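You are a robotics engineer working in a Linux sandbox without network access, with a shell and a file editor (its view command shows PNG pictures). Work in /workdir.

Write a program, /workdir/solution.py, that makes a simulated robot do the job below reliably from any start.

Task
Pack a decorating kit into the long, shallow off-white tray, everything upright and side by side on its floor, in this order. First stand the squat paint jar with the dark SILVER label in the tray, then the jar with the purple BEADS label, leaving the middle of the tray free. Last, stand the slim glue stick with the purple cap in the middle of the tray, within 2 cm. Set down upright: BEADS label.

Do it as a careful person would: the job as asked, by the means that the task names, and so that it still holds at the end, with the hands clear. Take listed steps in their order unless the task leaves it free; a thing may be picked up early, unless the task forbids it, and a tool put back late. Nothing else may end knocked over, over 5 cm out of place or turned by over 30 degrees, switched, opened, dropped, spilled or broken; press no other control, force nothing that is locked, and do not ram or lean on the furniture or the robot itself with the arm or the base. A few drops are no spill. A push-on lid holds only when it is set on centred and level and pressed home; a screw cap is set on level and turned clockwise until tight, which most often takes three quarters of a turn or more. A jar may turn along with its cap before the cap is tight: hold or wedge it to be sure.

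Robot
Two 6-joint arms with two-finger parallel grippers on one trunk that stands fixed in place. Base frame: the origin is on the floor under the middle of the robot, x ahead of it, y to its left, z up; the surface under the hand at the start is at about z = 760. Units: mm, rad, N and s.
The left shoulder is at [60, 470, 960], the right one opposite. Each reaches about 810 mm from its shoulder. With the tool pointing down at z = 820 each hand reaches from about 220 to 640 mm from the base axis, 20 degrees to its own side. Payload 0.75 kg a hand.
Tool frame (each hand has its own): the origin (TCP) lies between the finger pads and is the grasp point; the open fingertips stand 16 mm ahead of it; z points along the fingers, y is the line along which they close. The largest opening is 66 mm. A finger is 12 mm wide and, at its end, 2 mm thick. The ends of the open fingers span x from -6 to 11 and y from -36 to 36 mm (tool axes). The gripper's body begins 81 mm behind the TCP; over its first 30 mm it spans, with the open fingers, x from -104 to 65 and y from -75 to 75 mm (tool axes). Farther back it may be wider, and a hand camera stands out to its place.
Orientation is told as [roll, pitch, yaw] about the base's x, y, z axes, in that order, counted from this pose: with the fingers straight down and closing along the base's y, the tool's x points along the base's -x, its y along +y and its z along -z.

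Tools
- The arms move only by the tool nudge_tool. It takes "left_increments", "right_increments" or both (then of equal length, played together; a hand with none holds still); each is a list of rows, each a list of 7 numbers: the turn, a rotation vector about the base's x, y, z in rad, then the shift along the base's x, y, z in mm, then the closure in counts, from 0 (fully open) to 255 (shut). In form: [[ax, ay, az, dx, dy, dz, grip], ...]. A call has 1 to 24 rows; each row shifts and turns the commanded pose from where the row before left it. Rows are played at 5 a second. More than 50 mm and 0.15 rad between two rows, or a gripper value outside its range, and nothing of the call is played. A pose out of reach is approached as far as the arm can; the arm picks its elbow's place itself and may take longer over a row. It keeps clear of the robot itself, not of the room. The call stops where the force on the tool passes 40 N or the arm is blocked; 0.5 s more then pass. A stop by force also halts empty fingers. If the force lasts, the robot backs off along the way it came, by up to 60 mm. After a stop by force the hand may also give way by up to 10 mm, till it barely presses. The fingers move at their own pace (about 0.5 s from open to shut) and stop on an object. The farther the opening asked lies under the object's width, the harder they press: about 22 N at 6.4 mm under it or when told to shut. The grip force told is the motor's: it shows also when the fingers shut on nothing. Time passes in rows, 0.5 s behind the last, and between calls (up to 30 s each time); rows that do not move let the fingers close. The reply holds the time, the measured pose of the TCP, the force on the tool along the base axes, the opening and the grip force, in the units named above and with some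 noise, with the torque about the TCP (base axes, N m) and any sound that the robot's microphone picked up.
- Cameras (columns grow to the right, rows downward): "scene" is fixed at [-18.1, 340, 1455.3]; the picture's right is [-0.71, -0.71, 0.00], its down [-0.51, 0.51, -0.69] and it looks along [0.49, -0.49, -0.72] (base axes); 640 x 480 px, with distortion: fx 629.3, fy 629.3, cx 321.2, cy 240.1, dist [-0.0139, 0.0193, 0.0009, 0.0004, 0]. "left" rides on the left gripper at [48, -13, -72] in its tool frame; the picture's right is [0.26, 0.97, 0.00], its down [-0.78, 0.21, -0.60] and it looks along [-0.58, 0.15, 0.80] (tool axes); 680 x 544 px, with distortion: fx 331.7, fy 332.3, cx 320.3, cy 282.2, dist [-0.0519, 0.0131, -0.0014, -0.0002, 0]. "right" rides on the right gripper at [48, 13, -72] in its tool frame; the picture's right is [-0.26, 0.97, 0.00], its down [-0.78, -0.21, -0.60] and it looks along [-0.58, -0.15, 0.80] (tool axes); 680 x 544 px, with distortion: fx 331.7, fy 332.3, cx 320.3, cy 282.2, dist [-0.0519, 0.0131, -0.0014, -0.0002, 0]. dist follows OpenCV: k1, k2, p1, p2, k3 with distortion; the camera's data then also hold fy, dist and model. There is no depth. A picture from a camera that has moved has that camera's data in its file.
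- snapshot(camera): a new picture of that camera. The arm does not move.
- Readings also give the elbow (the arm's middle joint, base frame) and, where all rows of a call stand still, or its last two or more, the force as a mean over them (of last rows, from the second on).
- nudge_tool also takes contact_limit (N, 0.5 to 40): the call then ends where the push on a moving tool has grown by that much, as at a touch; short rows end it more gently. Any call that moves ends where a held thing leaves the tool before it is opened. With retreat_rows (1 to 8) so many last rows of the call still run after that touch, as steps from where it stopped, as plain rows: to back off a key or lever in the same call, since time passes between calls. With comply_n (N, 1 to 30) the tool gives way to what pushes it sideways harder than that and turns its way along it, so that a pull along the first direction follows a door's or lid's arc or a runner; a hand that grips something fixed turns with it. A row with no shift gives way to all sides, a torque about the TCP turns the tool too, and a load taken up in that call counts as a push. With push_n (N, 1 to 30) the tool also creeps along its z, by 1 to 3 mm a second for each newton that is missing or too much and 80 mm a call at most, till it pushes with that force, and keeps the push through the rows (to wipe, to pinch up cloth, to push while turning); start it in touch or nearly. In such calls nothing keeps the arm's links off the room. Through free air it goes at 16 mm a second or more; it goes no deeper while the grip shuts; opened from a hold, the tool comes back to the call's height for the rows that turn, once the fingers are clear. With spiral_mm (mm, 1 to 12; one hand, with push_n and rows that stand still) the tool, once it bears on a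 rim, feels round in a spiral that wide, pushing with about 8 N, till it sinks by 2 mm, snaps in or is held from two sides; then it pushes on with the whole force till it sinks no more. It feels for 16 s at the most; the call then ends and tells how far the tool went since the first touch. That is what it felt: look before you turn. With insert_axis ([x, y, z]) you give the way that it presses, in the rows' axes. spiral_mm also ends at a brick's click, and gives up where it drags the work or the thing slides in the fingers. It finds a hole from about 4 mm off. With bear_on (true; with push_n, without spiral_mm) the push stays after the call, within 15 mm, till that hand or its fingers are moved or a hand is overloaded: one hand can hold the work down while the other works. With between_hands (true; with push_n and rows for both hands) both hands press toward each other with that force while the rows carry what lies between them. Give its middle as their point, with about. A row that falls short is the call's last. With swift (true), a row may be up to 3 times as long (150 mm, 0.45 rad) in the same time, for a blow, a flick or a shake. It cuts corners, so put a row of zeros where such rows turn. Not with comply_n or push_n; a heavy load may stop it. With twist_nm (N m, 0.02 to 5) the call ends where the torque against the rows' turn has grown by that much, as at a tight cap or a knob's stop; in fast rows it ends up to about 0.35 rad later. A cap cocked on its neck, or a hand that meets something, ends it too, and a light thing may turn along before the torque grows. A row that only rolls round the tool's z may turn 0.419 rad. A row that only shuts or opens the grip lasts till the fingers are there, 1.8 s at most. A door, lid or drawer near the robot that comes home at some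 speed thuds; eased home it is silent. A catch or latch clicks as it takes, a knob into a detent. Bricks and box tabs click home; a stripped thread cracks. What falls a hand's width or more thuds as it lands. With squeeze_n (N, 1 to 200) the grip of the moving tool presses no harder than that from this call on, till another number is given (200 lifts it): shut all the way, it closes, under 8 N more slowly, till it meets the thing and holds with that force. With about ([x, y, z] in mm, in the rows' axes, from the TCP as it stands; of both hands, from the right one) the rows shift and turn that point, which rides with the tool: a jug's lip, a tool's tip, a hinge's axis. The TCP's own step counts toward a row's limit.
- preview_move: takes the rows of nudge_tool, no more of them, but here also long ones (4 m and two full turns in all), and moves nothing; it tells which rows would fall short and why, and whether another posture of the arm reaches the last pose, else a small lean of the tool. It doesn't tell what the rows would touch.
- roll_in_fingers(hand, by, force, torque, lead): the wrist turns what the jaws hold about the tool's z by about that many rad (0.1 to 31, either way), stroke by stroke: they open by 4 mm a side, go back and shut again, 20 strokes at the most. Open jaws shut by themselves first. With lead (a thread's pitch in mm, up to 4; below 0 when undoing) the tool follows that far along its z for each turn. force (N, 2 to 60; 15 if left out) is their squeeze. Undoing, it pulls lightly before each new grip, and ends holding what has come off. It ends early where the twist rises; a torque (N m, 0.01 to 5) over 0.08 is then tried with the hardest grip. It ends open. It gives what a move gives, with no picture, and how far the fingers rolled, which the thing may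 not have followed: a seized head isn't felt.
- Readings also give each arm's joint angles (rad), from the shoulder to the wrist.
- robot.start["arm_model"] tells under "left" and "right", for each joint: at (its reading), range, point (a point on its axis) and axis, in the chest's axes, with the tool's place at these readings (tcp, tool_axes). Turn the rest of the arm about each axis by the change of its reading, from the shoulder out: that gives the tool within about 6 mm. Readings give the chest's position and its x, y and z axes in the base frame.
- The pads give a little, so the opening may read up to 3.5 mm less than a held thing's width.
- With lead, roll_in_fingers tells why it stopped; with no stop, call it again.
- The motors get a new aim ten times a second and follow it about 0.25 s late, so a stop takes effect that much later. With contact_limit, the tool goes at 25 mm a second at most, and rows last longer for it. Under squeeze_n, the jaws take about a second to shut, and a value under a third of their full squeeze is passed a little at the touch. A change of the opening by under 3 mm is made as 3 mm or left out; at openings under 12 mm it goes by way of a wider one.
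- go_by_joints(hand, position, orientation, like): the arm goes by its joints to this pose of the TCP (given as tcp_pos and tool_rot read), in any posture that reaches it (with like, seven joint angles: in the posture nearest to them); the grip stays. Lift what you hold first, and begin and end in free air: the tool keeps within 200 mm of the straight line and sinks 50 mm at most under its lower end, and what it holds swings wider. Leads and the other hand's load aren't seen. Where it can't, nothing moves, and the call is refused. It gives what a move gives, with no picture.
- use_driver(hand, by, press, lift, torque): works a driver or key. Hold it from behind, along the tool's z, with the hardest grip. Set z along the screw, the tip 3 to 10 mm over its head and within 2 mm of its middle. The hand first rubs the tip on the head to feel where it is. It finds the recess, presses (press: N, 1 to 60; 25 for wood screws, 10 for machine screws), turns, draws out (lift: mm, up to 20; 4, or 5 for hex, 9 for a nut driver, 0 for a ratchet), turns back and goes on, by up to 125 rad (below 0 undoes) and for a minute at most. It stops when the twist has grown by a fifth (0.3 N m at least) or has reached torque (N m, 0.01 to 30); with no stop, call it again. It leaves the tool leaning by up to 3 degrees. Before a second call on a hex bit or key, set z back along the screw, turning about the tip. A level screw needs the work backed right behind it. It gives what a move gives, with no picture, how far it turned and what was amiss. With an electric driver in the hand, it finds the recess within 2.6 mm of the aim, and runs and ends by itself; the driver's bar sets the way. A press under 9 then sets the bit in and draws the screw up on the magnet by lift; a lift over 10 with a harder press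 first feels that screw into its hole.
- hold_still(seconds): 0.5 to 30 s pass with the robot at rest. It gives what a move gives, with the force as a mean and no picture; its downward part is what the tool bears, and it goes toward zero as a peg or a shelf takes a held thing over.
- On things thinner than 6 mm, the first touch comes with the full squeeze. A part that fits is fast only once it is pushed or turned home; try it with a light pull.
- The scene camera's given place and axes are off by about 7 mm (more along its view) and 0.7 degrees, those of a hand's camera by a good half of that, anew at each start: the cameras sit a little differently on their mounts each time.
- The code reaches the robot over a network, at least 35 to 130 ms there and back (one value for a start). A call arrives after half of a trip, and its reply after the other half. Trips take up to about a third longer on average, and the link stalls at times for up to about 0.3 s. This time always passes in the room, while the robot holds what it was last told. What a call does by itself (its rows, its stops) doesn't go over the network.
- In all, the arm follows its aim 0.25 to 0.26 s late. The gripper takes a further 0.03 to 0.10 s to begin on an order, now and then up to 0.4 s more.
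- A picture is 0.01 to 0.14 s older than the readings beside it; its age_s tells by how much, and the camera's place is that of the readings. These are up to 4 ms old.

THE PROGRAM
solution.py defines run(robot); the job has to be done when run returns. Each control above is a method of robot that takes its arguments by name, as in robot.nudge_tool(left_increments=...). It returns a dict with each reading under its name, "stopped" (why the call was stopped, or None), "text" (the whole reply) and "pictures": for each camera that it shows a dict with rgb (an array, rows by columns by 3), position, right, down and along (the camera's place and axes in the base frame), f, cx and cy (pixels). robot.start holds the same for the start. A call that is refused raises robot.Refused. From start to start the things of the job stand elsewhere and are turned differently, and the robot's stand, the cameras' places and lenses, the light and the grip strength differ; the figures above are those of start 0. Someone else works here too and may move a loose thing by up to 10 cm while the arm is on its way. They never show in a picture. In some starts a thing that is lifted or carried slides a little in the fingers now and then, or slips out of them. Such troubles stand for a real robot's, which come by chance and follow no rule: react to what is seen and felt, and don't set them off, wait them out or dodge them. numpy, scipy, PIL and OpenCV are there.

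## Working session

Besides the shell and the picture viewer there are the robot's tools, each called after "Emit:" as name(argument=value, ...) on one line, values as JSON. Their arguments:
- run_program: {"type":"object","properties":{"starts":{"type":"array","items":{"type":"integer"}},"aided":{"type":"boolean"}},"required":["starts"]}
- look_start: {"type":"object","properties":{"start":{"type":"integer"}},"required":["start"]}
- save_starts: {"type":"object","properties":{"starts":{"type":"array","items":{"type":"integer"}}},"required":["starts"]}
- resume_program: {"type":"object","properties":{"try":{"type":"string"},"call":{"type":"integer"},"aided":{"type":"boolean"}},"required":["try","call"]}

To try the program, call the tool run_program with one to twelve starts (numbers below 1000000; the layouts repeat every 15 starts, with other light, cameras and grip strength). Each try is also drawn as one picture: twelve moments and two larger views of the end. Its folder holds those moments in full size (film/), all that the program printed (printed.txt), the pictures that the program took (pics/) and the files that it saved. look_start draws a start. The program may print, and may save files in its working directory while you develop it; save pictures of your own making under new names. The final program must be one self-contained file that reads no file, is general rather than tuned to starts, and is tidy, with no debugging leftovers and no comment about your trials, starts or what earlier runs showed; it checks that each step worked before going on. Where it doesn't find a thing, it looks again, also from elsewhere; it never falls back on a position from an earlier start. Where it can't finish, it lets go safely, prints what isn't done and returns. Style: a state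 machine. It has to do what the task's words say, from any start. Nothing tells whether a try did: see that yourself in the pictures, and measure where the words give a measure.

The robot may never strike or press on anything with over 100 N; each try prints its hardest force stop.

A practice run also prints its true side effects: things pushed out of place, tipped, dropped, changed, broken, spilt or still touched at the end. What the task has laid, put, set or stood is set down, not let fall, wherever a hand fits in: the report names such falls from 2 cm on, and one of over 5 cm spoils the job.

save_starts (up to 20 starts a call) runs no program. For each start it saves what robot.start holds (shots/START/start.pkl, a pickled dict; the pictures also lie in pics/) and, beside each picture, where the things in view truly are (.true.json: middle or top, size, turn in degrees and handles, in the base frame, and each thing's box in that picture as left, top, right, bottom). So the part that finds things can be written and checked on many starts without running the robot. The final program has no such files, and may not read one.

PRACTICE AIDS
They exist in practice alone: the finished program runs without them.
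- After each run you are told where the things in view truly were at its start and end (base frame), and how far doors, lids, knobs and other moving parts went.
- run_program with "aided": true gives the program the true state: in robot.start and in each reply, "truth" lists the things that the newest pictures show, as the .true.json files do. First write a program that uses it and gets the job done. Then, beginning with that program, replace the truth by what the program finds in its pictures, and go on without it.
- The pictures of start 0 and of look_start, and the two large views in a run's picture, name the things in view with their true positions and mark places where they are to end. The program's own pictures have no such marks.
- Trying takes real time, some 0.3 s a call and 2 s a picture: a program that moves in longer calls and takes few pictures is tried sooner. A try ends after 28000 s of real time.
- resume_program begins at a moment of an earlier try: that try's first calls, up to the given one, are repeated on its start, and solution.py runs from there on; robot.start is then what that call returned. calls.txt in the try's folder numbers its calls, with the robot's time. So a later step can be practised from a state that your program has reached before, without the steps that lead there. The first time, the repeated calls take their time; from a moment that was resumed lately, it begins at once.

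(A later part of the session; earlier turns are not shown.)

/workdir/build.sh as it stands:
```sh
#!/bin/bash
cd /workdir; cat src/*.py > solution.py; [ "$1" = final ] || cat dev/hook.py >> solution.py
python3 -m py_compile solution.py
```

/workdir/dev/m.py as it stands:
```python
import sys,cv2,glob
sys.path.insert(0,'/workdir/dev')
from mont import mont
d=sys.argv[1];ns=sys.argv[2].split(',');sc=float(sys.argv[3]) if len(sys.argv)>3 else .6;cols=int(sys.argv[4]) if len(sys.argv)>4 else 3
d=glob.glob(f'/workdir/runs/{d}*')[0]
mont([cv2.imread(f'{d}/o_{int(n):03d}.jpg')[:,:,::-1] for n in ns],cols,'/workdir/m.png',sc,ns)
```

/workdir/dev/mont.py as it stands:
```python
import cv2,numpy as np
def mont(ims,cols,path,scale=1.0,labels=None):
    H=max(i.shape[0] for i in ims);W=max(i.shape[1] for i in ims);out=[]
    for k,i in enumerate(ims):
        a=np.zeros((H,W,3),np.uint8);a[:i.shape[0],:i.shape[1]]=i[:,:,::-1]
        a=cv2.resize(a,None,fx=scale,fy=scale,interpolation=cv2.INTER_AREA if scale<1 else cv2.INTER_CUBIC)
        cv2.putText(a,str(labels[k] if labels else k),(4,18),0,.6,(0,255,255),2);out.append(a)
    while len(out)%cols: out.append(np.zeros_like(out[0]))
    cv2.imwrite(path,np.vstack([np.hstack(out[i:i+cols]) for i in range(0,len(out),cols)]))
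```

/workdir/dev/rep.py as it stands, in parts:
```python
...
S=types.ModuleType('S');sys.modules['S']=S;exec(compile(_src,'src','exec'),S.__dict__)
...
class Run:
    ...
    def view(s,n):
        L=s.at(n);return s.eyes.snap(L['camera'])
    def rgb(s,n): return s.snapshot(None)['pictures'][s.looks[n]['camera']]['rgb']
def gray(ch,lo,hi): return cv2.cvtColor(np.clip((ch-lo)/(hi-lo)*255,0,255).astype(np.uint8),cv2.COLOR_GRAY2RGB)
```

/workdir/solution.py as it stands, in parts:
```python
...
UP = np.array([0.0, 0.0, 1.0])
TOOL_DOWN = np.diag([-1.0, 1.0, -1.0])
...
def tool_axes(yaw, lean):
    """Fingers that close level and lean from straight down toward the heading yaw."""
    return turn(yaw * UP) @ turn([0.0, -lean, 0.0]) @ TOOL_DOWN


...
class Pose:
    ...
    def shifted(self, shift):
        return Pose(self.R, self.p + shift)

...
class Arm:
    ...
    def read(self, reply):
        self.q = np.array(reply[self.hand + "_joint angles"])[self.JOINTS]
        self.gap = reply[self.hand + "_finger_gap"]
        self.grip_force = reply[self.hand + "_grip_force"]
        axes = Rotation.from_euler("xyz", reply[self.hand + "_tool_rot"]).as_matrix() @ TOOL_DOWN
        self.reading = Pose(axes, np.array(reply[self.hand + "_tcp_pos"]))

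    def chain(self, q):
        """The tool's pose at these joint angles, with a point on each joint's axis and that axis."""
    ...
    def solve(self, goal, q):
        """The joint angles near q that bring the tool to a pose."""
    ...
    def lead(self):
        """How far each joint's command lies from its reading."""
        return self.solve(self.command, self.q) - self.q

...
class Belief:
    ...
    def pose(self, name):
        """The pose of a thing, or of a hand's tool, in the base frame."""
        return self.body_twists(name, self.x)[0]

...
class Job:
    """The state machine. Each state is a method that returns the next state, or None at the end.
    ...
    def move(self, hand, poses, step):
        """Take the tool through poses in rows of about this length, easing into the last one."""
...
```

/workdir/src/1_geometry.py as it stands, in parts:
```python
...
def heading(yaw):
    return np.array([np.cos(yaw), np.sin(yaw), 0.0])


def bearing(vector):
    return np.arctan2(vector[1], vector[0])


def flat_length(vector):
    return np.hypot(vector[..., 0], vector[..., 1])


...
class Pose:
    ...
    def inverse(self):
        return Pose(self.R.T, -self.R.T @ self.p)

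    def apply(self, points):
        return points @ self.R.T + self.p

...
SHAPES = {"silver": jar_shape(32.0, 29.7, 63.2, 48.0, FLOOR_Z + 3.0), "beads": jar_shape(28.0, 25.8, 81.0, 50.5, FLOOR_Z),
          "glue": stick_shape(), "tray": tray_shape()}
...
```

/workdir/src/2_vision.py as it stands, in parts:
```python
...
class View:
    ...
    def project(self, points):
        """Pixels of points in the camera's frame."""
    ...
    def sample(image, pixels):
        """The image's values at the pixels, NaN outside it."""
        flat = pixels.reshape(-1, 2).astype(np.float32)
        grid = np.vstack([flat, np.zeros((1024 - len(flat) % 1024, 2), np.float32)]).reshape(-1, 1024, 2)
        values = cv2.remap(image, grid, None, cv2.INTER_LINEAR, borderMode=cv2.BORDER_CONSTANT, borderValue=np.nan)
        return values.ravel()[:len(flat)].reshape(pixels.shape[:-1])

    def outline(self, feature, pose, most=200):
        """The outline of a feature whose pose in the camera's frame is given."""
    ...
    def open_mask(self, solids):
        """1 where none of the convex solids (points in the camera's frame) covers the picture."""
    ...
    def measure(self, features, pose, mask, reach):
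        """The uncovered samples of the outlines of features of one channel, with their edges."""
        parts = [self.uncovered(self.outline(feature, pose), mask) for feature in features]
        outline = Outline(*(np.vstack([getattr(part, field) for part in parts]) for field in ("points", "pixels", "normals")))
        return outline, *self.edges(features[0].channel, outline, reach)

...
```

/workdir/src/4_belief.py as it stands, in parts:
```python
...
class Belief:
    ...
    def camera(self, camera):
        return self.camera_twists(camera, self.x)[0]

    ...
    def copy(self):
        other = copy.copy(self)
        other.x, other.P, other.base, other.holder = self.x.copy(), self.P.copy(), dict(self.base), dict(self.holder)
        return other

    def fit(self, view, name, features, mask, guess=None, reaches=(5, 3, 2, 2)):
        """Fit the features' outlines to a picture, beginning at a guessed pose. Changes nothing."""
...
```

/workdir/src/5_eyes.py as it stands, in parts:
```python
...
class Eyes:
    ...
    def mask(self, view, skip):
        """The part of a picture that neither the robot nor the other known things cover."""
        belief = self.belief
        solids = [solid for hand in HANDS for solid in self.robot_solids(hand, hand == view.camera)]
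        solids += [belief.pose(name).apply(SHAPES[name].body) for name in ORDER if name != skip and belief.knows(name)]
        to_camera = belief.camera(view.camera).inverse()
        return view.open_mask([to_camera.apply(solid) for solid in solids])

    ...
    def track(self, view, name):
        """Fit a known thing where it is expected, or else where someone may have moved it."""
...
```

```bash
cd /workdir && grep -E "move|STOP" runs/012_start13/dbg.txt | head -28 | cut -c1-150; python3 - <<'EOF'
import pickle,numpy as np
for d,n0 in (('012_start14',46),('012_start13',15),('012_start4',38)):
  L=pickle.load(open(f'/workdir/runs/{d}/log.pkl','rb'))
  for n in range(n0-4,n0+3):
    k,kw,r=L[n]
    if k!='snapshot': print(n,list(kw)[0][:5],r['t'],r['left_tcp_pos'],r['left_tool_rot'],r['right_tcp_pos'],r['right_tool_rot'],r['left_finger_gap'],r['right_finger_gap'])
print(L[38][2]['text'][-900:]); print(L[38][2].keys())
EOF
```

```text
   #1 move r [ 307.3 -432.6 1019.8] err(r,t,z) [-2.6  1.8  7.2] lead [ -2 -17  14  -6 -16  -2]
   #2 move l [414.  239.8 914.5] err(r,t,z) [-3.3 -2.  -1.7] lead [-5 11 -6  1 -8 -2]
   #4 move l [418.5 219.1 878.3] err(r,t,z) [ 1.4 -0.7 -1.6] lead [  0   3 -11   0  -8  -5]
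   #6 move l [424.  206.3 851.1] err(r,t,z) [-1.7  1.1 -0.8] lead [  4   4 -12   7 -16  -7]
   #8 move l [428.9 194.8 823.9] err(r,t,z) [-1.4  0.1  0. ] lead [  4   7 -17   3 -15   3]
   #12 move l [428.8 193.8 854.8] err(r,t,z) [-1.3  0.6  0. ] lead [  0 -32 -18   7  -5  -4]
   #15 STOPPED stopped in row 8 (left hand): the held thing left the tool; the commanded pose is now the measured one gaps 0.0 66.0
   #17 move l [477.   92.9 892.7] err(r,t,z) [ 6.  -0.8  8.9] lead [ -2 -28  13   5  -1  -4]
   #18 move l [458.7 110.8 946.9] err(r,t,z) [1.7 0.2 3. ] lead [  0 -26  12   4   4   4]
   #19 look l s:move(0.94/61/0) b:seen(0.93/17/0) t:seen(0.86/69/1)  inhand[ 58.5  26.6 112.5] gap65.7 intray[ 90.9 109.    0. ] tilt0.0  TRUE[ 90.4 1
   #20 move l [442.5 155.6 914.5] err(r,t,z) [ 0.3 -0.7  4.8] lead [-2 18  9  3 -7  0]
   #22 move l [455.3 145.1 878.3] err(r,t,z) [-0.9  0.2  1.2] lead [  1  22 -17   2  -1   2]
   #24 move l [465.3 136.8 851.1] err(r,t,z) [-0.3 -0.2 -1. ] lead [  0  20 -19   4   2   0]
   #26 move l [474.9 129.2 823.9] err(r,t,z) [ 0.8 -2.2  0.2] lead [ -1  19 -15   8   1  -9]
   #30 move l [473.7 127.3 856.4] err(r,t,z) [ 0.2 -0.3 -0.8] lead [  1 -29 -10   7   4  -2]
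   #33 move l [498.3  71.6 860.3] err(r,t,z) [-1.9 -2.4 -6.2] lead [ -1   9 -11   7   1  -5]
   #36 move l [557.9  45.6 860.3] err(r,t,z) [-3.4 -1.1 -8.8] lead [ -1  15 -29   4  13  -1]
   #38 move l [559.1  44.3 846.3] err(r,t,z) [-1.3 -0.  -6.7] lead [-1  6 -2  4  2 -1]
   #50 move l [545.8  54.7 863.6] err(r,t,z) [-0.9  0.1 -2.6] lead [  3 -34   4   3   8  -1]
   #51 move l [527.1  70.6 918.4] err(r,t,z) [0.6 0.2 2.1] lead [  4 -36  15   2   4   0]
   #53 move l [ 307.3  432.6 1019.8] err(r,t,z) [-1.1 -0.3 13.7] lead [ -3  -7  35   3 -16  -2]
   #54 move r [ 404.7 -130.4  935.7] err(r,t,z) [ 1.   0.9 -4.9] lead [  3 -12   5 -12 -25   4]
   #56 move r [ 415.2 -120.   898.1] err(r,t,z) [-2.5  0.3 -6.6] lead [  2  -6   3  -6 -21   5]
   #58 move r [ 422.8 -112.7  870. ] err(r,t,z) [ 5.1 -0.4  4.6] lead [  4  -6   9  -8 -27  11]
   #61 move r [ 430.2 -105.6  841.8] err(r,t,z) [5.4 1.6 1.3] lead [  6 -14  22 -19 -33  18]
   #63 move r [ 423.7 -110.9  881.3] err(r,t,z) [ 0.6 -1.5 -5.1] lead [  4 -51  26 -17 -26  19]
   #64 move r [ 408.9 -126.1  937.4] err(r,t,z) [ 2.8 -0.4  1. ] lead [  6 -53  34 -13 -24  16]
   #66 move r [ 421.3 -138.9  935.7] err(r,t,z) [ 2.9 -1.2  3.1] lead [ -1 -16  19   6 -28  -6]
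43 right 64.3 [310.5, 424.9, 1033.2] [-0.046, -0.084, -0.161] [429.3, -109.6, 870.4] [-0.071, -0.232, 0.901] 66.0 50.5
46 right 67.7 [310.4, 424.8, 1033.1] [-0.046, -0.084, -0.161] [485.8, -119.9, 872.1] [-0.072, -0.244, 0.815] 66.0 0.0
47 right 69.1 [310.5, 424.8, 1033.1] [-0.046, -0.084, -0.161] [487.8, -118.1, 875.5] [-0.073, -0.253, 0.815] 66.0 62.0
48 right 71.1 [310.5, 424.8, 1033.1] [-0.046, -0.084, -0.161] [484.7, -125.0, 921.8] [-0.084, -0.265, 0.81] 66.0 62.0
12 left_ 22.8 [428.8, 195.5, 856.3] [-0.023, -0.445, -1.084] [304.5, -431.3, 1027.7] [0.009, -0.009, 0.152] 57.1 66.0
15 left_ 25.8 [487.3, 81.3, 856.6] [-0.045, -0.443, -0.688] [304.5, -431.4, 1027.8] [0.009, -0.009, 0.152] 0.0 66.0
16 left_ 27.3 [487.8, 79.9, 857.3] [-0.049, -0.45, -0.69] [304.5, -431.4, 1027.8] [0.009, -0.009, 0.152] 65.7 66.0
17 left_ 29.1 [479.4, 86.9, 902.5] [-0.052, -0.476, -0.684] [304.5, -431.4, 1027.8] [0.009, -0.009, 0.152] 65.7 66.0
34 left_ 46.6 [427.5, -62.7, 837.3] [0.064, -0.504, -1.009] [303.1, -433.3, 1027.7] [0.007, -0.014, 0.15] 66.1 66.1
36 left_ 48.2 [427.6, -62.5, 837.2] [0.066, -0.505, -1.002] [303.1, -433.3, 1027.7] [0.007, -0.014, 0.15] 50.5 66.1
38 left_ 50.7 [428.3, -61.7, 866.3] [0.068, -0.503, -0.995] [303.6, -433.3, 1027.6] [0.007, -0.017, 0.15] 0.0 66.1
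39 left_ 52.1 [430.5, -63.3, 872.5] [0.07, -0.509, -0.988] [303.6, -433.1, 1027.6] [0.009, -0.017, 0.152] 61.9 66.1
40 left_ 54.0 [423.9, -51.7, 921.4] [0.072, -0.533, -0.979] [303.6, -433.1, 1027.6] [0.009, -0.017, 0.152] 61.9 66.1
t: 50.7
left_tcp_pos: [428.3, -61.7, 866.3]
left_tool_rot: [0.068, -0.503, -0.995]
left_force: [8.2, -11.7, 2.0]
left_torque: [0.28, 0.26, 0.02]
left_finger_gap: 0.0
left_grip_force: 20.7
left_joint angles: [0.984, 0.827, 0.0, 1.009, -0.087, 0.806, 0.051]
left_elbow: [203.9, 252.9, 1119.1]
right_tcp_pos: [303.6, -433.3, 1027.6]
right_tool_rot: [0.007, -0.017, 0.15]
right_force: [5.3, -0.9, 4.7]
right_torque: [-0.01, 0.36, 0.03]
right_finger_gap: 66.1
right_grip_force: 0.1
right_joint angles: [0.143, -0.377, 0.0, 2.059, 0.007, 1.443, -0.009]
right_elbow: [5.9, -478.2, 1261.0]
left joints allow a turn about the tool's z of: [2.967, -2.967]
chest position: [0.0, -0.2, 960.2]
chest axes: [[1.0, 0.0, 0.0], [0.0, 1.0, 0.0], [0.0, 0.0, 1.0]]
stopped in row 5 (left hand): the held thing left the tool; the commanded pose is now the measured one
dict_keys(['stopped', 'text', 't', 'left_tcp_pos', 'left_tool_rot', 'left_force', 'left_torque', 'left_finger_gap', 'left_grip_force', 'left_joint angles', 'left_elbow', 'right_tcp_pos', 'right_tool_rot', 'right_force', 'right_torque', 'right_finger_gap', 'right_grip_force', 'right_joint angles', 'right_elbow', "left joints allow a turn about the tool's z of", 'chest position', 'chest axes', 'stopped in row 5 (left hand)', 'truth', 'pictures'])
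```

```bash
cd /workdir && cat src/*.py > solution.py && cat >> solution.py <<'EOF'

np.set_printoptions(precision=1,suppress=True,linewidth=200)
def run(robot):
    j=Job(robot);a=j.arms['left']
    def show(t): print(t,'lead',np.round(1000*a.lead()),'read',a.reading.p,'cmd',a.command.p,'chain-read',a.chain(a.q)[0].p-a.reading.p)
    def cycle():
        for p,l in (([420,200,930],.3),([430,190,870],.3),([430,190,930],.3)):
            j.move('left',[Pose(tool_axes(-.6,l),np.array(p,float))],20.);show('  mv')
    def go(pose):
        rpy=Rotation.from_matrix(pose.R@TOOL_DOWN.T).as_euler('xyz')
        like=np.insert(a.solve(pose,a.q),2,0.0)
        r=robot.go_by_joints(hand='left',position=pose.p.tolist(),orientation=rpy.tolist(),like=like.tolist())
        a.read(r);a.command=pose;print(r['t'],[l for l in r['text'].split('\n') if not l.startswith(('left_','right_','chest','t:'))],r['stopped']);show('go')
    cycle()
    go(Pose(tool_axes(-.15,0),np.array([307.,432.,1020.])))
    cycle()
    a.command=a.command.shifted(np.array([8.,-5.,10.]));show('spoiled')
    go(a.reading.shifted(10*UP))
    cycle()
    go(a.command)
    cycle()
EOF
python3 -m py_compile solution.py
```

```text
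(no output)
```

Emit:
run_program(starts=[13], aided=true)

```text
start 13: the program ran to its end; ended at 28 s after 15 calls; force stops 0; side effects: none; picture: runs/013_start13/film.png
truly, at the start (base frame, mm): silver paint jar middle [430.0, 190.0, 790.0], turned -90.0 degrees; emblem tray top [539.0, -1.0, 763.0], turned -114.0 degrees; bead jar middle [430.0, -110.0, 799.0], turned -90.0 degrees; glue stick middle [350.0, 64.0, 808.0], turned -66.0 degrees; bead jar lid middle [430.0, -110.0, 835.0], turned -90.0 degrees; silver paint jar lid middle [430.0, 190.0, 817.0], turned -90.0 degrees; emblem tray middle [539.0, -1.0, 766.0], turned -114.0 degrees; press screw middle [600.0, -325.0, 1000.0], turned to 0.0 degrees (shut 0.0, open 1800.0); press yoke middle [615.0, -325.0, 870.0], slid to 0.0 (shut 0.0, open 60.0); press platen middle [615.0, -325.0, 844.0], slid to -0.0 (shut 0.0, open 14.0); glue jar lid middle [725.0, 15.0, 817.0], turned -80.0 degrees; glue brush middle [751.0, -85.0, 848.0], turned 60.0 degrees
truly, at the end (base frame, mm): silver paint jar middle [430.0, 190.0, 790.0], turned -90.0 degrees; emblem tray top [539.0, -1.0, 763.0], turned -114.0 degrees; bead jar middle [430.0, -110.0, 799.0], turned -90.0 degrees; glue stick middle [350.0, 64.0, 808.0], turned -66.0 degrees; silver paint jar lid middle [430.0, 190.0, 817.0], turned -90.0 degrees; bead jar lid middle [430.0, -110.0, 835.0], turned -90.0 degrees; emblem tray middle [539.0, -1.0, 766.0], turned -114.0 degrees; press screw middle [600.0, -325.0, 1000.0], turned to 0.0 degrees (shut 0.0, open 1800.0); glue jar lid middle [725.0, 15.0, 817.0], turned -80.0 degrees; glue jar middle [725.0, 15.0, 790.0], turned -80.0 degrees; press yoke middle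 [615.0, -325.0, 870.0], slid to 0.0 (shut 0.0, open 60.0); press platen middle [615.0, -325.0, 844.0], slid to -0.0 (shut 0.0, open 14.0); glue brush pot middle [735.0, -75.0, 802.0], turned -90.0 degrees; glue brush middle [751.0, -85.0, 848.0], turned 60.0 degrees; clipboard middle [710.0, 465.0, 768.0], turned 44.0 degrees; board clip middle [615.0, 564.0, 776.0], turned to -0.0 degrees (shut 0.0, open 28.0)
truly, parts that move: press screw turns from 0 (shut) to 1800 (open) degrees: 0 at the start, 0 to 0 on the way, 0 at the end; press yoke slides from 0 (shut) to 60 (open) mm: 0 at the start, 0 to 0 on the way, 0 at the end; press platen slides from 0 (shut) to 14 (open) mm: -0 at the start, -0 to -0 on the way, -0 at the end; board clip turns from 0 (shut) to 28 (open) degrees: -0 at the start, -0 to -0 on the way, -0 at the end
  mv lead [ -6.   5.   0.  -1. -10.   0.] read [417.2 199.4 927.8] cmd [420.  200.6 925.4] chain-read [-0.3  0.2 -0.7]
  mv lead [ 2. 10. -8. -9.  0. 12.] read [429.2 190.7 868.7] cmd [431.1 190.1 866.6] chain-read [0.1 0.3 0.1]
  mv lead [ -1. -32. -13.  -1.   1.  -2.] read [430.2 189.9 932.9] cmd [434.7 188.2 951.7] chain-read [ 0.5  0.3 -0.5]
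8.2 [] None
go lead [ -2. -24.   4.   0.   8.   4.] read [ 310.8  431.  1015.2] cmd [ 307.  432. 1020.] chain-read [-0.  -0.1 -0.3]
  mv lead [  4.  -7.  -7.  -1. -11.   1.] read [422.  202.1 924.6] cmd [424.7 197.5 930.6] chain-read [ 0.1 -0.4 -0.2]
  mv lead [  2.  -3.   7.   3. -14.   1.] read [431.4 188.8 872.1] cmd [431.  187.6 872.3] chain-read [ 0.   0.3 -0.1]
  mv lead [  2. -41. -11.  -1.  -1.   2.] read [429.6 191.9 924.9] cmd [432.8 188.8 947.7] chain-read [-0.1  0.  -0.3]
spoiled lead [ -1. -23. -72.   0.  42.  -2.] read [429.6 191.9 924.9] cmd [440.8 183.8 957.7] chain-read [-0.1  0.  -0.3]
16.7 [] None
go lead [  0. -12. -13.   1.   2.  -1.] read [426.4 194.7 925.2] cmd [429.6 191.9 934.9] chain-read [ 0.2 -0.1 -0.2]
  mv lead [ -1. -41.   7.  -2.  -9.   1.] read [421.9 199.4 930.9] cmd [422.6 199.7 947.9] chain-read [ 0.  -0.3  0.6]
  mv lead [ 4. -7.  3. -1. -3.  1.] read [429.6 190.4 867.8] cmd [429.1 189.  870.6] chain-read [0.7 0.  0.3]
  mv lead [ -2. -39. -15.   3.   2.  -5.] read [427.1 189.6 929.6] cmd [430.9 186.9 951.8] chain-read [-0.3 -0.1 -0.7]
23.0 [] None
go lead [ -2. -37. -15.   3.   2.  -5.] read [427.  189.5 930.1] cmd [430.9 186.9 951.8] chain-read [-0.1 -0.  -0.2]
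  mv lead [ -3. -37.   4.  -3. -10.   4.] read [419.7 199.  931.7] cmd [421.6 199.6 947.6] chain-read [-0.3 -0.   0. ]
  mv lead [ 5. -2.  1. -4. -4.  2.] read [429.9 190.5 870.7] cmd [430.  188.3 872.3] chain-read [ 0.6 -0.1  0.6]
  mv lead [  0. -33. -20.   3.   7.  -6.] read [427.7 189.4 929.3] cmd [432.2 185.9 951.7] chain-read [0.6 0.1 0.6]
```

```bash
cd /workdir && ./build.sh
cat > dev/klt.py <<'EOF'
from rep import *
for d in sorted(sum((glob.glob(f'/workdir/runs/{a}*') for a in sys.argv[1:]),[])):
    R=Run(d);ref=None;out=''
    for n,L in R.looks.items():
        held=[k for k,h in L['holder'].items() if h]
        if not held: 
            ref=None;continue
        name=held[0]
        if L['holder'][name]!=L['camera']: continue
        v=R.view(n);B=R.eyes.belief;g=cv2.cvtColor(R.rgb(n),cv2.COLOR_RGB2GRAY)
        if ref is None:
            rel=B.camera(v.camera).inverse()@B.pose(name);m=cv2.erode((1-v.open_mask([rel.apply(S.SHAPES[name].body)]))*R.eyes.mask(v,name),np.ones((17,17),np.uint8)).astype(np.uint8)
            p=cv2.goodFeaturesToTrack(g,80,.05,6,mask=m);ref=g;out+=f' |{name[0]}{n}({0 if p is None else len(p)}):';continue
        if p is None: continue
        norm=lambda g:np.clip(128+60*(cv2.GaussianBlur(g.astype('f4'),(0,0),1)-cv2.GaussianBlur(g.astype('f4'),(0,0),6))/(cv2.GaussianBlur(g.astype('f4'),(0,0),6)+15)*2,0,255).astype('u1')
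        q,st,e=cv2.calcOpticalFlowPyrLK(norm(ref),norm(g),p,None,winSize=(15,15),maxLevel=3)
        dd=np.median((q-p)[st[:,0]>0,0],axis=0) if st.any() else np.array([99,99])
        out+=' .' if np.hypot(*dd)<.7 else f' {n}[{dd[0]:.1f},{dd[1]:.1f}]'
    print(d.split('/')[-1],out)
EOF
OMP_NUM_THREADS=1 python3 dev/klt.py 011 012 | cut -c1-900
```

```text
011_start1  |s19(57): . . . . . |b44(68): . . . . . |b72(80): . . . . . |b99(80): . . . . . |b125(78): . . . . . |b151(45): . . . . . |b177(45): . . . . . |b203(41): . . . . . |b230(80): . . . . . |b256(75): . . . . . |b282(80): . . . 292[-0.2,-0.9] .
011_start22  |s13(72): . . . . . |b38(62): . . . . . |g63(80): . . 70[-1.2,-0.1] 73[-0.7,-0.3] 75[-1.0,-0.4] .
011_start4  |s12(69): . |s30(73): . . . . . . |b58(64): . . . . . . |b87(80): . . . . . . |g118(18): . . . . 132[-0.8,-0.5] 134[-0.8,-0.5] 136[-0.9,-0.5] |g150(25): . . . 161[0.4,-5.6] 163[0.4,-5.6] 165[0.4,-5.6] 167[0.4,-5.6] |g181(24): . . . . . . |g210(24): 213[-2.7,-2.0] 215[-2.6,-2.2] 218[-2.5,-2.3] 220[-2.5,-2.3] 222[-2.4,-2.4] |g236(22): . . . . 250[0.8,0.0] 252[0.9,0.1] 254[1.0,0.1] |g268(24): . . . . . |g294(26): . 299[-1.9,-1.1] 302[-1.9,-1.1] 305[-1.8,-1.6] 307[-1.8,-1.6] 309[-1.8,-1.5] |g323(9): 326[1.3,-1.1] 328[1.4,-1.1] 331[1.5,-1.3] 333[3.5,-6.5] |g351(7): 354[-2.7,1.2] 357[19.2,-11.2] 360[5.0,2.1] 362[-6.6,10.1] 364[0.3,-1.2] |g378(35): . 383[5.5,0.2] 386[5.6,0.2] 389[5.6,0.2] 392[5.6,0.1] 395[5.8,0.1] 397[5.8,0.1] 399[5.9,0.0]
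012_start1  |s17(55): . . . 31[0.2,-0.9] 33[0.2,-0.9] |b47(63): . . . . . |g74(20): . . . . 90[-0.7,-0.5] .
012_start10  |s11(60): . |s31(62): . . . . . |b55(78): . . . . . |g83(18): . . . . 97[0.9,-11.3] 99[1.0,-11.3] 101[0.7,-11.3] 103[0.9,-10.6] |g118(4): . . 126[0.9,0.5] 129[1.1,-1.0] 131[1.1,-1.0] 133[1.1,-0.9] |g147(21): . . . 157[-2.8,-2.3] 159[-2.9,-1.9] 161[-2.9,-2.0] |g175(17): . . 182[1.0,-4.4] 185[1.0,-4.5] 189[1.4,-4.4] 191[1.5,-4.3] 193[1.5,-4.3] |g207(6): . 212[2.9,-3.8] 214[3.0,-3.9] 216[3.3,-4.1] 219[2.5,-1.8] 221[2.5,-1.7] 223[2.4,-1.8] |g237(23): . . . . 251[-2.3,-9.1] 253[-2.3,-9.1] 255[-2.7,-5.5] 257[-2.2,-9.1] |g272(19): . 277[1.9,0.1] 279[0.8,-2.1] 282[0.9,-1.6] 286[1.9,0.1] 288[1.9,-0.1] 290[2.0,-0.2] |g304(4): . 309[4.8,0.0] 311[5.0,1.0] 314[2.9,-0.2] 318[4.9,1.1] 320[4.9,1.0] 322[4.9,0.8] |g336(25): 339[-3.9,-13.8] 341[-3.7,-6.6] 343[-9.6,-13.6] 345[-10.5,-13.5] 347[-0.6,-11.4] |g361(24): . . . . . .
012_start11  |s11(80): . . . 25[-0.9,0.1] 27[-1.0,0.3] |b43(47): . . . . . |g68(12): . . 76[-5.7,-1.9] 79[5.9,26.3] 81[5.6,25.4] . . . |g104(7): 107[-2.3,0.6] 109[-1.4,0.2] 112[-7.6,19.1] 115[3.2,13.0] 117[13.1,4.6] 120[33.7,-13.8]
012_start12  |s13(53): . . . . . |b44(64): . . . . . |g72(15): . . 80[-0.7,-0.0] 83[-1.1,-0.7] . . . |g105(11): . . . . . . . |g138(36): . . . . . 154[13.9,4.3]
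012_start13  |s11(43): . |s29(58): . . . . . . |b75(30): . . . . . . |g102(17): 105[-1.2,-5.6] 107[-1.9,-7.9] 110[-2.1,-9.3] 113[-1.9,-7.9] 115[-1.9,-7.9] 117[-2.0,-8.0] |g131(12): 134[-2.1,-8.2] 136[-2.1,-8.0] 139[-2.1,-8.1] 142[-2.1,-8.0] 145[-2.0,-8.1] 148[-2.1,-8.3] 151[-2.7,-11.3] 154[-13.8,6.1]
012_start14  |s17(43): . . . . . |b42(56): . |b62(60): . . . . .
012_start4  |s13(64): . . . . . |b37(65): |b54(57): . . . . . . |g85(20): . 90[4.6,-1.0] 93[4.6,-1.0] 96[15.3,-0.9] 99[4.8,-0.6] 102[3.9,-1.0]
012_start9  |s11(64): . . . . . |b46(80): . . . . . . |g76(45): . 81[1.0,-0.5] 84[1.3,-0.4] 86[0.8,-0.5] 89[2.0,-0.6] 91[0.9,-0.6]
```

```bash
cd /workdir && cat > /tmp/a.py <<'EOF'
import sys;sys.path.insert(0,'/workdir/dev')
from rep import *
from mont import mont
ims=[];lab=[]
for d,ns in (('012_start10',(83,93,97,339)),('012_start13',(102,105,154)),('012_start11',(81,120)),('012_start12',(83,)),('012_start9',(76,89))):
  R=Run(d)
  for n in ns:
    v=R.view(n);B=R.eyes.belief;rel=B.camera(v.camera).inverse()@B.pose('glue');m=R.eyes.mask(v,'glue')
    o,f,c=v.measure([S.SHAPES['glue'].feature],rel,m,5)
    cx=int(v.project(rel.apply(50*S.UP))[0]);x0=cx-100
    for k,im in enumerate((R.rgb(n).copy(),gray(v.channels['purple'],-.5,2.))):
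        if k:
          for u,nn,ff,cc in zip(o.pixels,o.normals,f,c): cv2.circle(im,tuple(np.round(u+ff*nn).astype(int)),1,(0,255,0) if cc else (255,0,0),-1)
        ims.append(im[0:360,x0:x0+200]);lab.append(f'{d[9:]}:{n}')
mont(ims,8,'/workdir/m.png',1.1,lab)
EOF
OMP_NUM_THREADS=1 python3 /tmp/a.py
```

```text
(no output)
```

View /workdir/m.png

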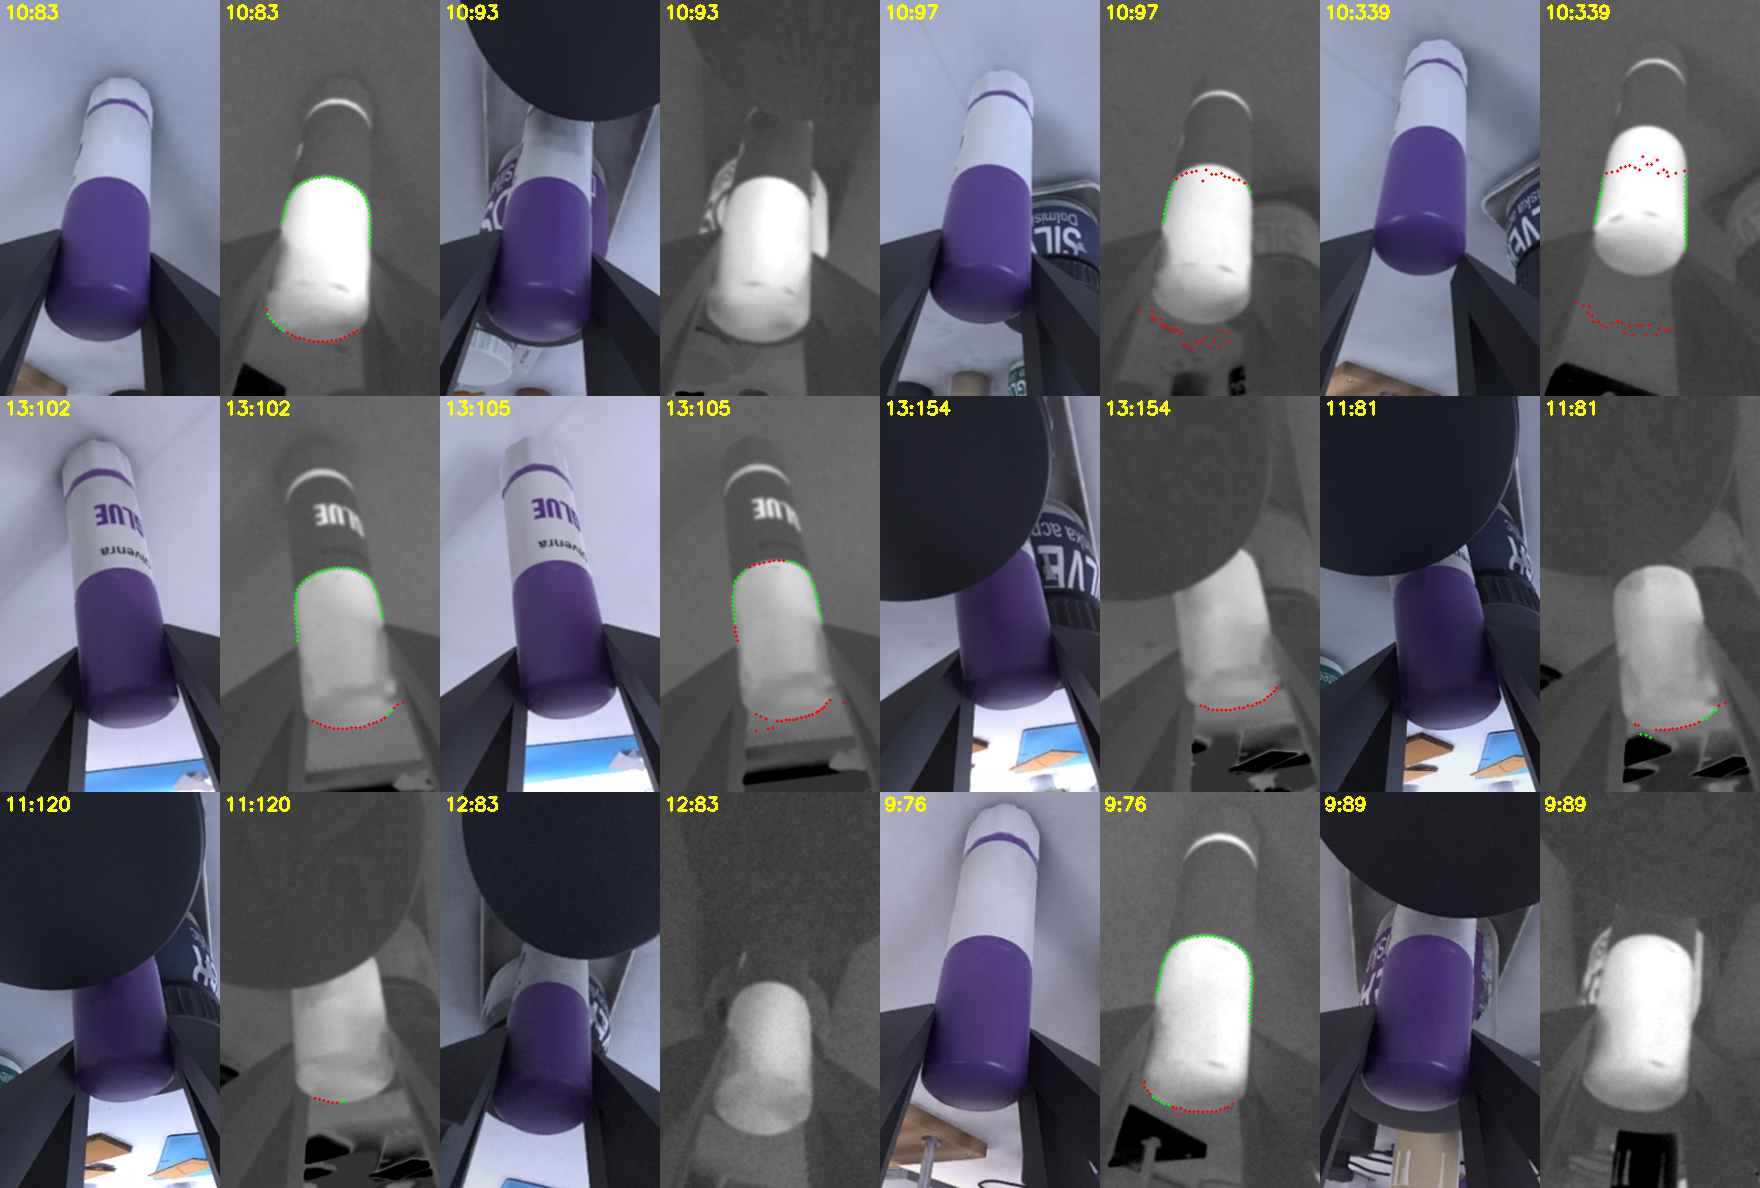

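```bash
cd /workdir && cat > /tmp/a.py <<'EOF'
import sys;sys.path.insert(0,'/workdir/dev')
from rep import *
for d,ns in (('012_start10',(78,80,81)),('012_start13',(97,99,100)),('012_start9',(69,71,73,74)),('012_start1',(69,70,71,72))):
  R=Run(d)
  for n in ns:
    if n not in R.looks: continue
    v=R.view(n);B=R.eyes.belief
    if B.holder['glue']: continue
    R.eyes.track(v,'glue');rel=B.camera(v.camera).inverse()@B.pose('glue');a=S.bearing(rel.inverse().p);zs=np.arange(2,66,.1);out=f'{d} {n} el{np.degrees(np.arctan2(rel.inverse().p[2],S.flat_length(rel.inverse().p))):.0f}'
    for da in (0,.9,-.9):
        pr=v.sample(v.channels['purple'],v.project(rel.apply(12.2*S.heading(a+da)+zs[:,None]*S.UP)));k=zs<27
        h=(np.nanmax(pr[k])+np.nanmin(pr[k]))/2;z=zs[k][pr[k]>h];z2=zs[zs>53][pr[zs>53]>(pr[-1]+pr[zs>53][0])/2]
        if len(z) and len(z2): out+=f' | {z.min():.1f}-{z.max():.1f} cap{z2.min():.1f}'
    print(out)
EOF
OMP_NUM_THREADS=1 python3 /tmp/a.py; grep -n -A22 "APPROACH beads" runs/012_start9/dbg.txt | head -30 | cut -c1-200; python3 dev/m.py 012_start9 29,34,39,44,46,49 0.7 3
```

```text
012_start10 81 el63 | 16.5-19.9 cap59.4 | 15.2-20.4 cap59.3 | 15.0-20.4 cap59.8
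012_start13 100 el57 | 16.5-19.9 cap59.2 | 15.8-20.2 cap59.3 | 16.2-20.3 cap59.3
012_start9 74 el60 | 16.4-19.8 cap59.3 | 16.2-20.5 cap59.4 | 15.6-19.9 cap59.7
012_start1 70 el61 | 16.2-19.8 cap59.6 | 14.9-20.6 cap59.7 | 14.8-20.6 cap59.8
012_start1 72 el61 | 16.4-19.9 cap59.4 | 15.3-20.8 cap59.3 | 15.2-20.2 cap59.8
37:APPROACH beads right c5.3 lean40 yaw74/41 spotNone
38-   #26 move l [ 307.3  432.6 1020. ] err(r,t,z) [ 0.4  0.6 12.3] lead [  3 -14   4 -11  -7   4]
39-   #27 move r [ 415.7 -173.9  917.8] err(r,t,z) [-3.1  0.5 -3.5] lead [  5   5  -1   4 -16  -2]
40-   #28 look r g:seen(0.79/31/2) t:seen(0.54/21/1)  inhand[-5.8 -1.6 97.3] gap65.9 intray[ 16.7 172.8   0. ] tilt0.0  TRUE[ 16.3 173.8] z0 t0 tray[543.0, 23.0],-35,t0 
41-WITHDRAW beads 
42-   #29 move r [ 407.4 -199.6  943.7] err(r,t,z) [-0.1  0.6  4.1] lead [  1 -29   7   1 -17   0]
43-   #30 move r [ 397.1 -236.2  990.1] err(r,t,z) [-1.4  0.7  1. ] lead [  3 -25  -3  -5 -17   5]
44-   #31 look r s:seen(0.95/23/0) b:seen(0.54/9/1) g:seen(0.75/22/1) t:seen(0.57/28/0)  inhand[ -7.6  -2.2 198.8] gap65.9 intray[ 16.5 172.7   0. ] tilt0.0  TRUE[ 16.3 173.8] z0 t0 tray[543.0, 23.0],
45-SEARCH beads []
46-PLAN beads 
47:APPROACH beads right c3.8 lean40 yaw74/41 spotNone
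48-   #32 move r [ 415.9 -174.   917.8] err(r,t,z) [-1.1 -0.3 -1.2] lead [  4  10  -2   7 -14  -6]
49-   #33 look r g:seen(0.75/30/0) t:seen(0.47/18/0)  inhand[-2.1  0.6 99.6] gap65.9 intray[ 16.5 172.6   0. ] tilt0.0  TRUE[ 16.3 173.8] z0 t0 tray[543.0, 23.0],-35,t0 
50-WITHDRAW beads 
51-   #34 move r [ 408.2 -199.4  947.1] err(r,t,z) [1.1 0.2 0.3] lead [  1 -29   3  -6 -13   7]
52-   #35 move r [ 397.1 -236.2  993.2] err(r,t,z) [-1.6 -0.  -0.8] lead [  0 -25 -10   3 -12   2]
53-   #36 look r s:seen(0.96/23/0) b:seen(0.71/15/1) g:seen(0.77/23/0) t:seen(0.54/33/0)  inhand[ -3.3  -0.9 199.7] gap65.9 intray[ 16.5 172.7   0. ] tilt0.0  TRUE[ 16.3 173.8] z0 t0 tray[543.0, 23.0]
54-SEARCH beads []
55-PLAN beads 
56:APPROACH beads right c3.8 lean40 yaw14/41 spotNone
57-   #37 move r [ 369.3 -125.5  917.8] err(r,t,z) [-1.4  4.5 -3.4] lead [-1  9 -8 -1  0  0]
58-   #38 look r s:seen(0.99/28/0) b:seen(0.77/31/0) t:seen(0.67/28/0)  inhand[-5.2 -4.2 98.7] gap65.9 intray[ 16.6 172.8   0. ] tilt0.0  TRUE[ 16.3 173.8] z0 t0 tray[543.0, 23.0],-35,t0 
59-   #39 move r [ 394.1 -119.7  887.1] err(r,t,z) [-0.9  3.4 -0.9] lead [ -5  10 -21  -9   0   6]
60-   #40 look r b:seen(0.74/36/0) t:seen(0.70/27/1)  inhand[-3.  -3.  60.5] gap65.9 intray[ 16.7 172.9   0. ] tilt0.0  TRUE[ 16.3 173.8] z0 t0 tray[543.0, 23.0],-35,t0 
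61-   #41 move r [ 412.3 -115.3  864.1] err(r,t,z) [-1.3  0.7 -1.3] lead [ -6  10 -27   3   2  -1]
62-   #42 look r b:seen(0.67/37/1) t:seen(0.77/25/0)  inhand[-1.  -0.2 29.9] gap65.9 intray[ 16.8 172.8   0. ] tilt0.0  TRUE[ 16.3 173.8] z0 t0 tray[543.0, 23.0],-35,t0 
63-GRASP beads 
64-   #43 move r [ 430.8 -110.7  841.1] err(r,t,z) [ 0.4 -0.5 -1.1] lead [ -6   6 -23   4  -1  -4]
65-   #44 look r g:hidd(0.32/10/0) t:seen(0.85/14/0)  inhand[-0.4 -0.1 -1.1] gap65.9 intray[ 16.8 172.8   0. ] tilt0.0  TRUE[ 16.3 173.8] z0 t0 tray[543.0, 23.0],-35,t0 
66-LIFT beads [ WARN:0@0.008] global loadsave.cpp:275 findDecoder imread_('/workdir/runs/012_start9/o_029.jpg'): can't open/read file: check file path/integrity
Traceback (most recent call last):
  File "/workdir/dev/m.py", line 6, in <module>
    mont([cv2.imread(f'{d}/o_{int(n):03d}.jpg')[:,:,::-1] for n in ns],cols,'/workdir/m.png',sc,ns)
          ~~~~~~~~~~~~~~~~~~~~~~~~~~~~~~~~~~~~~^^^^^^^^^^
TypeError: 'NoneType' object is not subscriptable
```

```bash
cd /workdir && sed -n 66,72p runs/012_start9/dbg.txt | cut -c1-200; python3 dev/m.py 012_start9 28,31,38,44,46,49 0.7 3
```

```text
LIFT beads 
   #46 look r b:miss(0.25/11/18) g:hidd(0.99/22/0) t:seen(0.70/17/1)  inhand[ 0.4  0.  -1.1] gap49.9 intray[ 17.3 172.6  -0.2] tilt0.0  TRUE[ 16.9 172.9] z0 t0 tray[543.0, 23.0],-35,t0 
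   #47 move r [ 431.6 -110.   872.6] err(r,t,z) [-0.6  1.2 -2.9] lead [ -2 -29 -27   8   9 -12]
   #48 look S s:seen(0.98/23/0) g:seen(0.85/20/0) t:seen(0.49/41/0)  inhand[ 0.4  0.  -1.1] gap49.9 intray[ 19.1 173.1  29.1] tilt0.4  TRUE[ 17.7 173.5] z29 t1 tray[543.0, 23.0],-35,t0 
   #49 look r b:seen(0.34/15/0) g:seen(0.91/11/0) t:seen(0.83/29/1)  inhand[ 0.1  0.1 -1.5] gap49.9 intray[ 19.8 173.6  29.2] tilt0.8  TRUE[ 17.7 173.5] z29 t1 tray[543.0, 23.0],-35,t0 
CARRY beads 
   #50 move r [586.5  -8.3 876. ] err(r,t,z) [-2.2  0.3 -4.6] lead [ -4   6 -35  -4   6   7]
```

View /workdir/m.png

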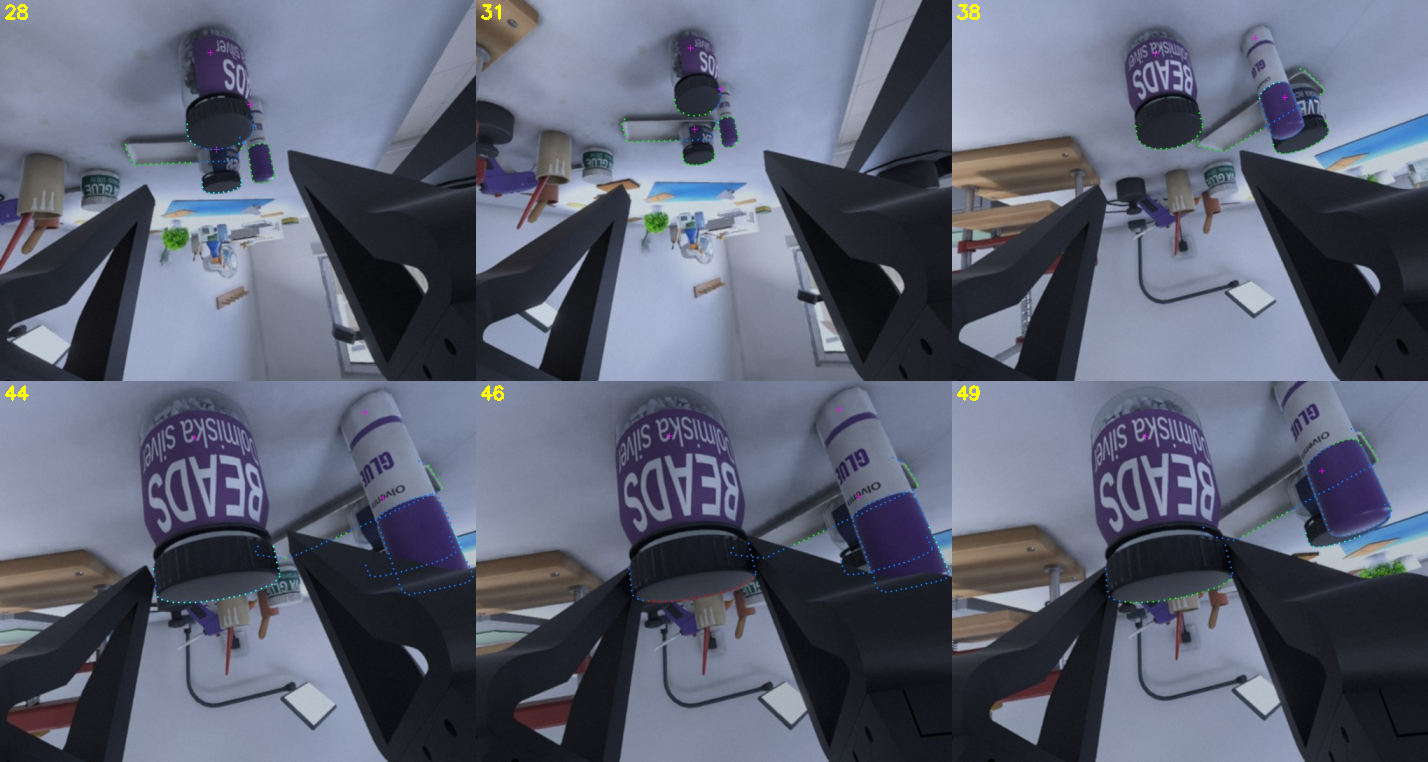

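```bash
cd /workdir && cat > /tmp/a.py <<'EOF'
import sys;sys.path.insert(0,'/workdir/dev')
from rep import *
from mont import mont
ims=[];lab=[]
for d,n in (('012_start1',76),('012_start1',99),('012_start12',19),('012_start12',46),('012_start11',70),('012_start14',19)):
    R=Run(d);v=R.view(n);B=R.eyes.belief;rel=B.camera(v.camera).inverse()@B.pose('tray');m=R.eyes.mask(v,'tray');sh=S.SHAPES['tray']
    print(d,n,[(round(f.support,2),round(f.inliers),round(f.surprise),f.pinned) for f in (B.fit(v,'tray',[x],m) for x in (sh.feature,sh.landmark))])
    o,f,c=v.measure([sh.landmark],rel,m,5)
    full=v.outline(sh.landmark,rel);cx,cy=full.pixels.mean(0).astype(int);W,H=90,65
    x0,y0=max(0,cx-W),max(0,cy-H);k=3
    w=v.channels['warm'];med=np.median(w[y0:y0+2*H,x0:x0+2*W])
    for im in (R.rgb(n),gray(w,med-1.5,med+2.5)):
        im=cv2.resize(im[y0:y0+2*H,x0:x0+2*W],None,fx=k,fy=k,interpolation=cv2.INTER_CUBIC)
        if len(ims)%2:
          for u,nn,ff,cc in zip(o.pixels,o.normals,f,c):
            cv2.circle(im,tuple(((u+ff*nn-[x0,y0]+.5)*k).astype(int)),2,(0,255,0) if cc else (255,0,0),-1)
        ims.append(im);lab.append(f'{d[9:]}:{n}')
mont(ims,4,'/workdir/m.png',0.8,lab)
EOF
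OMP_NUM_THREADS=1 python3 /tmp/a.py
```

```text
012_start1 76 [(0.0, 0, 0, False), (0.0, 0, 0, False)]
012_start1 99 [(np.float64(0.18), 8, 0, np.True_), (np.float64(0.18), 8, 0, np.True_)]
012_start12 19 [(np.float64(0.6), 9, 0, np.False_), (np.float64(0.32), 12, 0, np.True_)]
012_start12 46 [(np.float64(0.33), 6, 0, np.False_), (np.float64(0.39), 13, 1, np.True_)]
012_start11 70 [(np.float64(0.28), 8, 0, np.False_), (np.float64(0.36), 13, 0, np.True_)]
012_start14 19 [(np.float64(0.35), 23, 1, np.True_), (np.float64(0.26), 45, 2, np.False_)]
```

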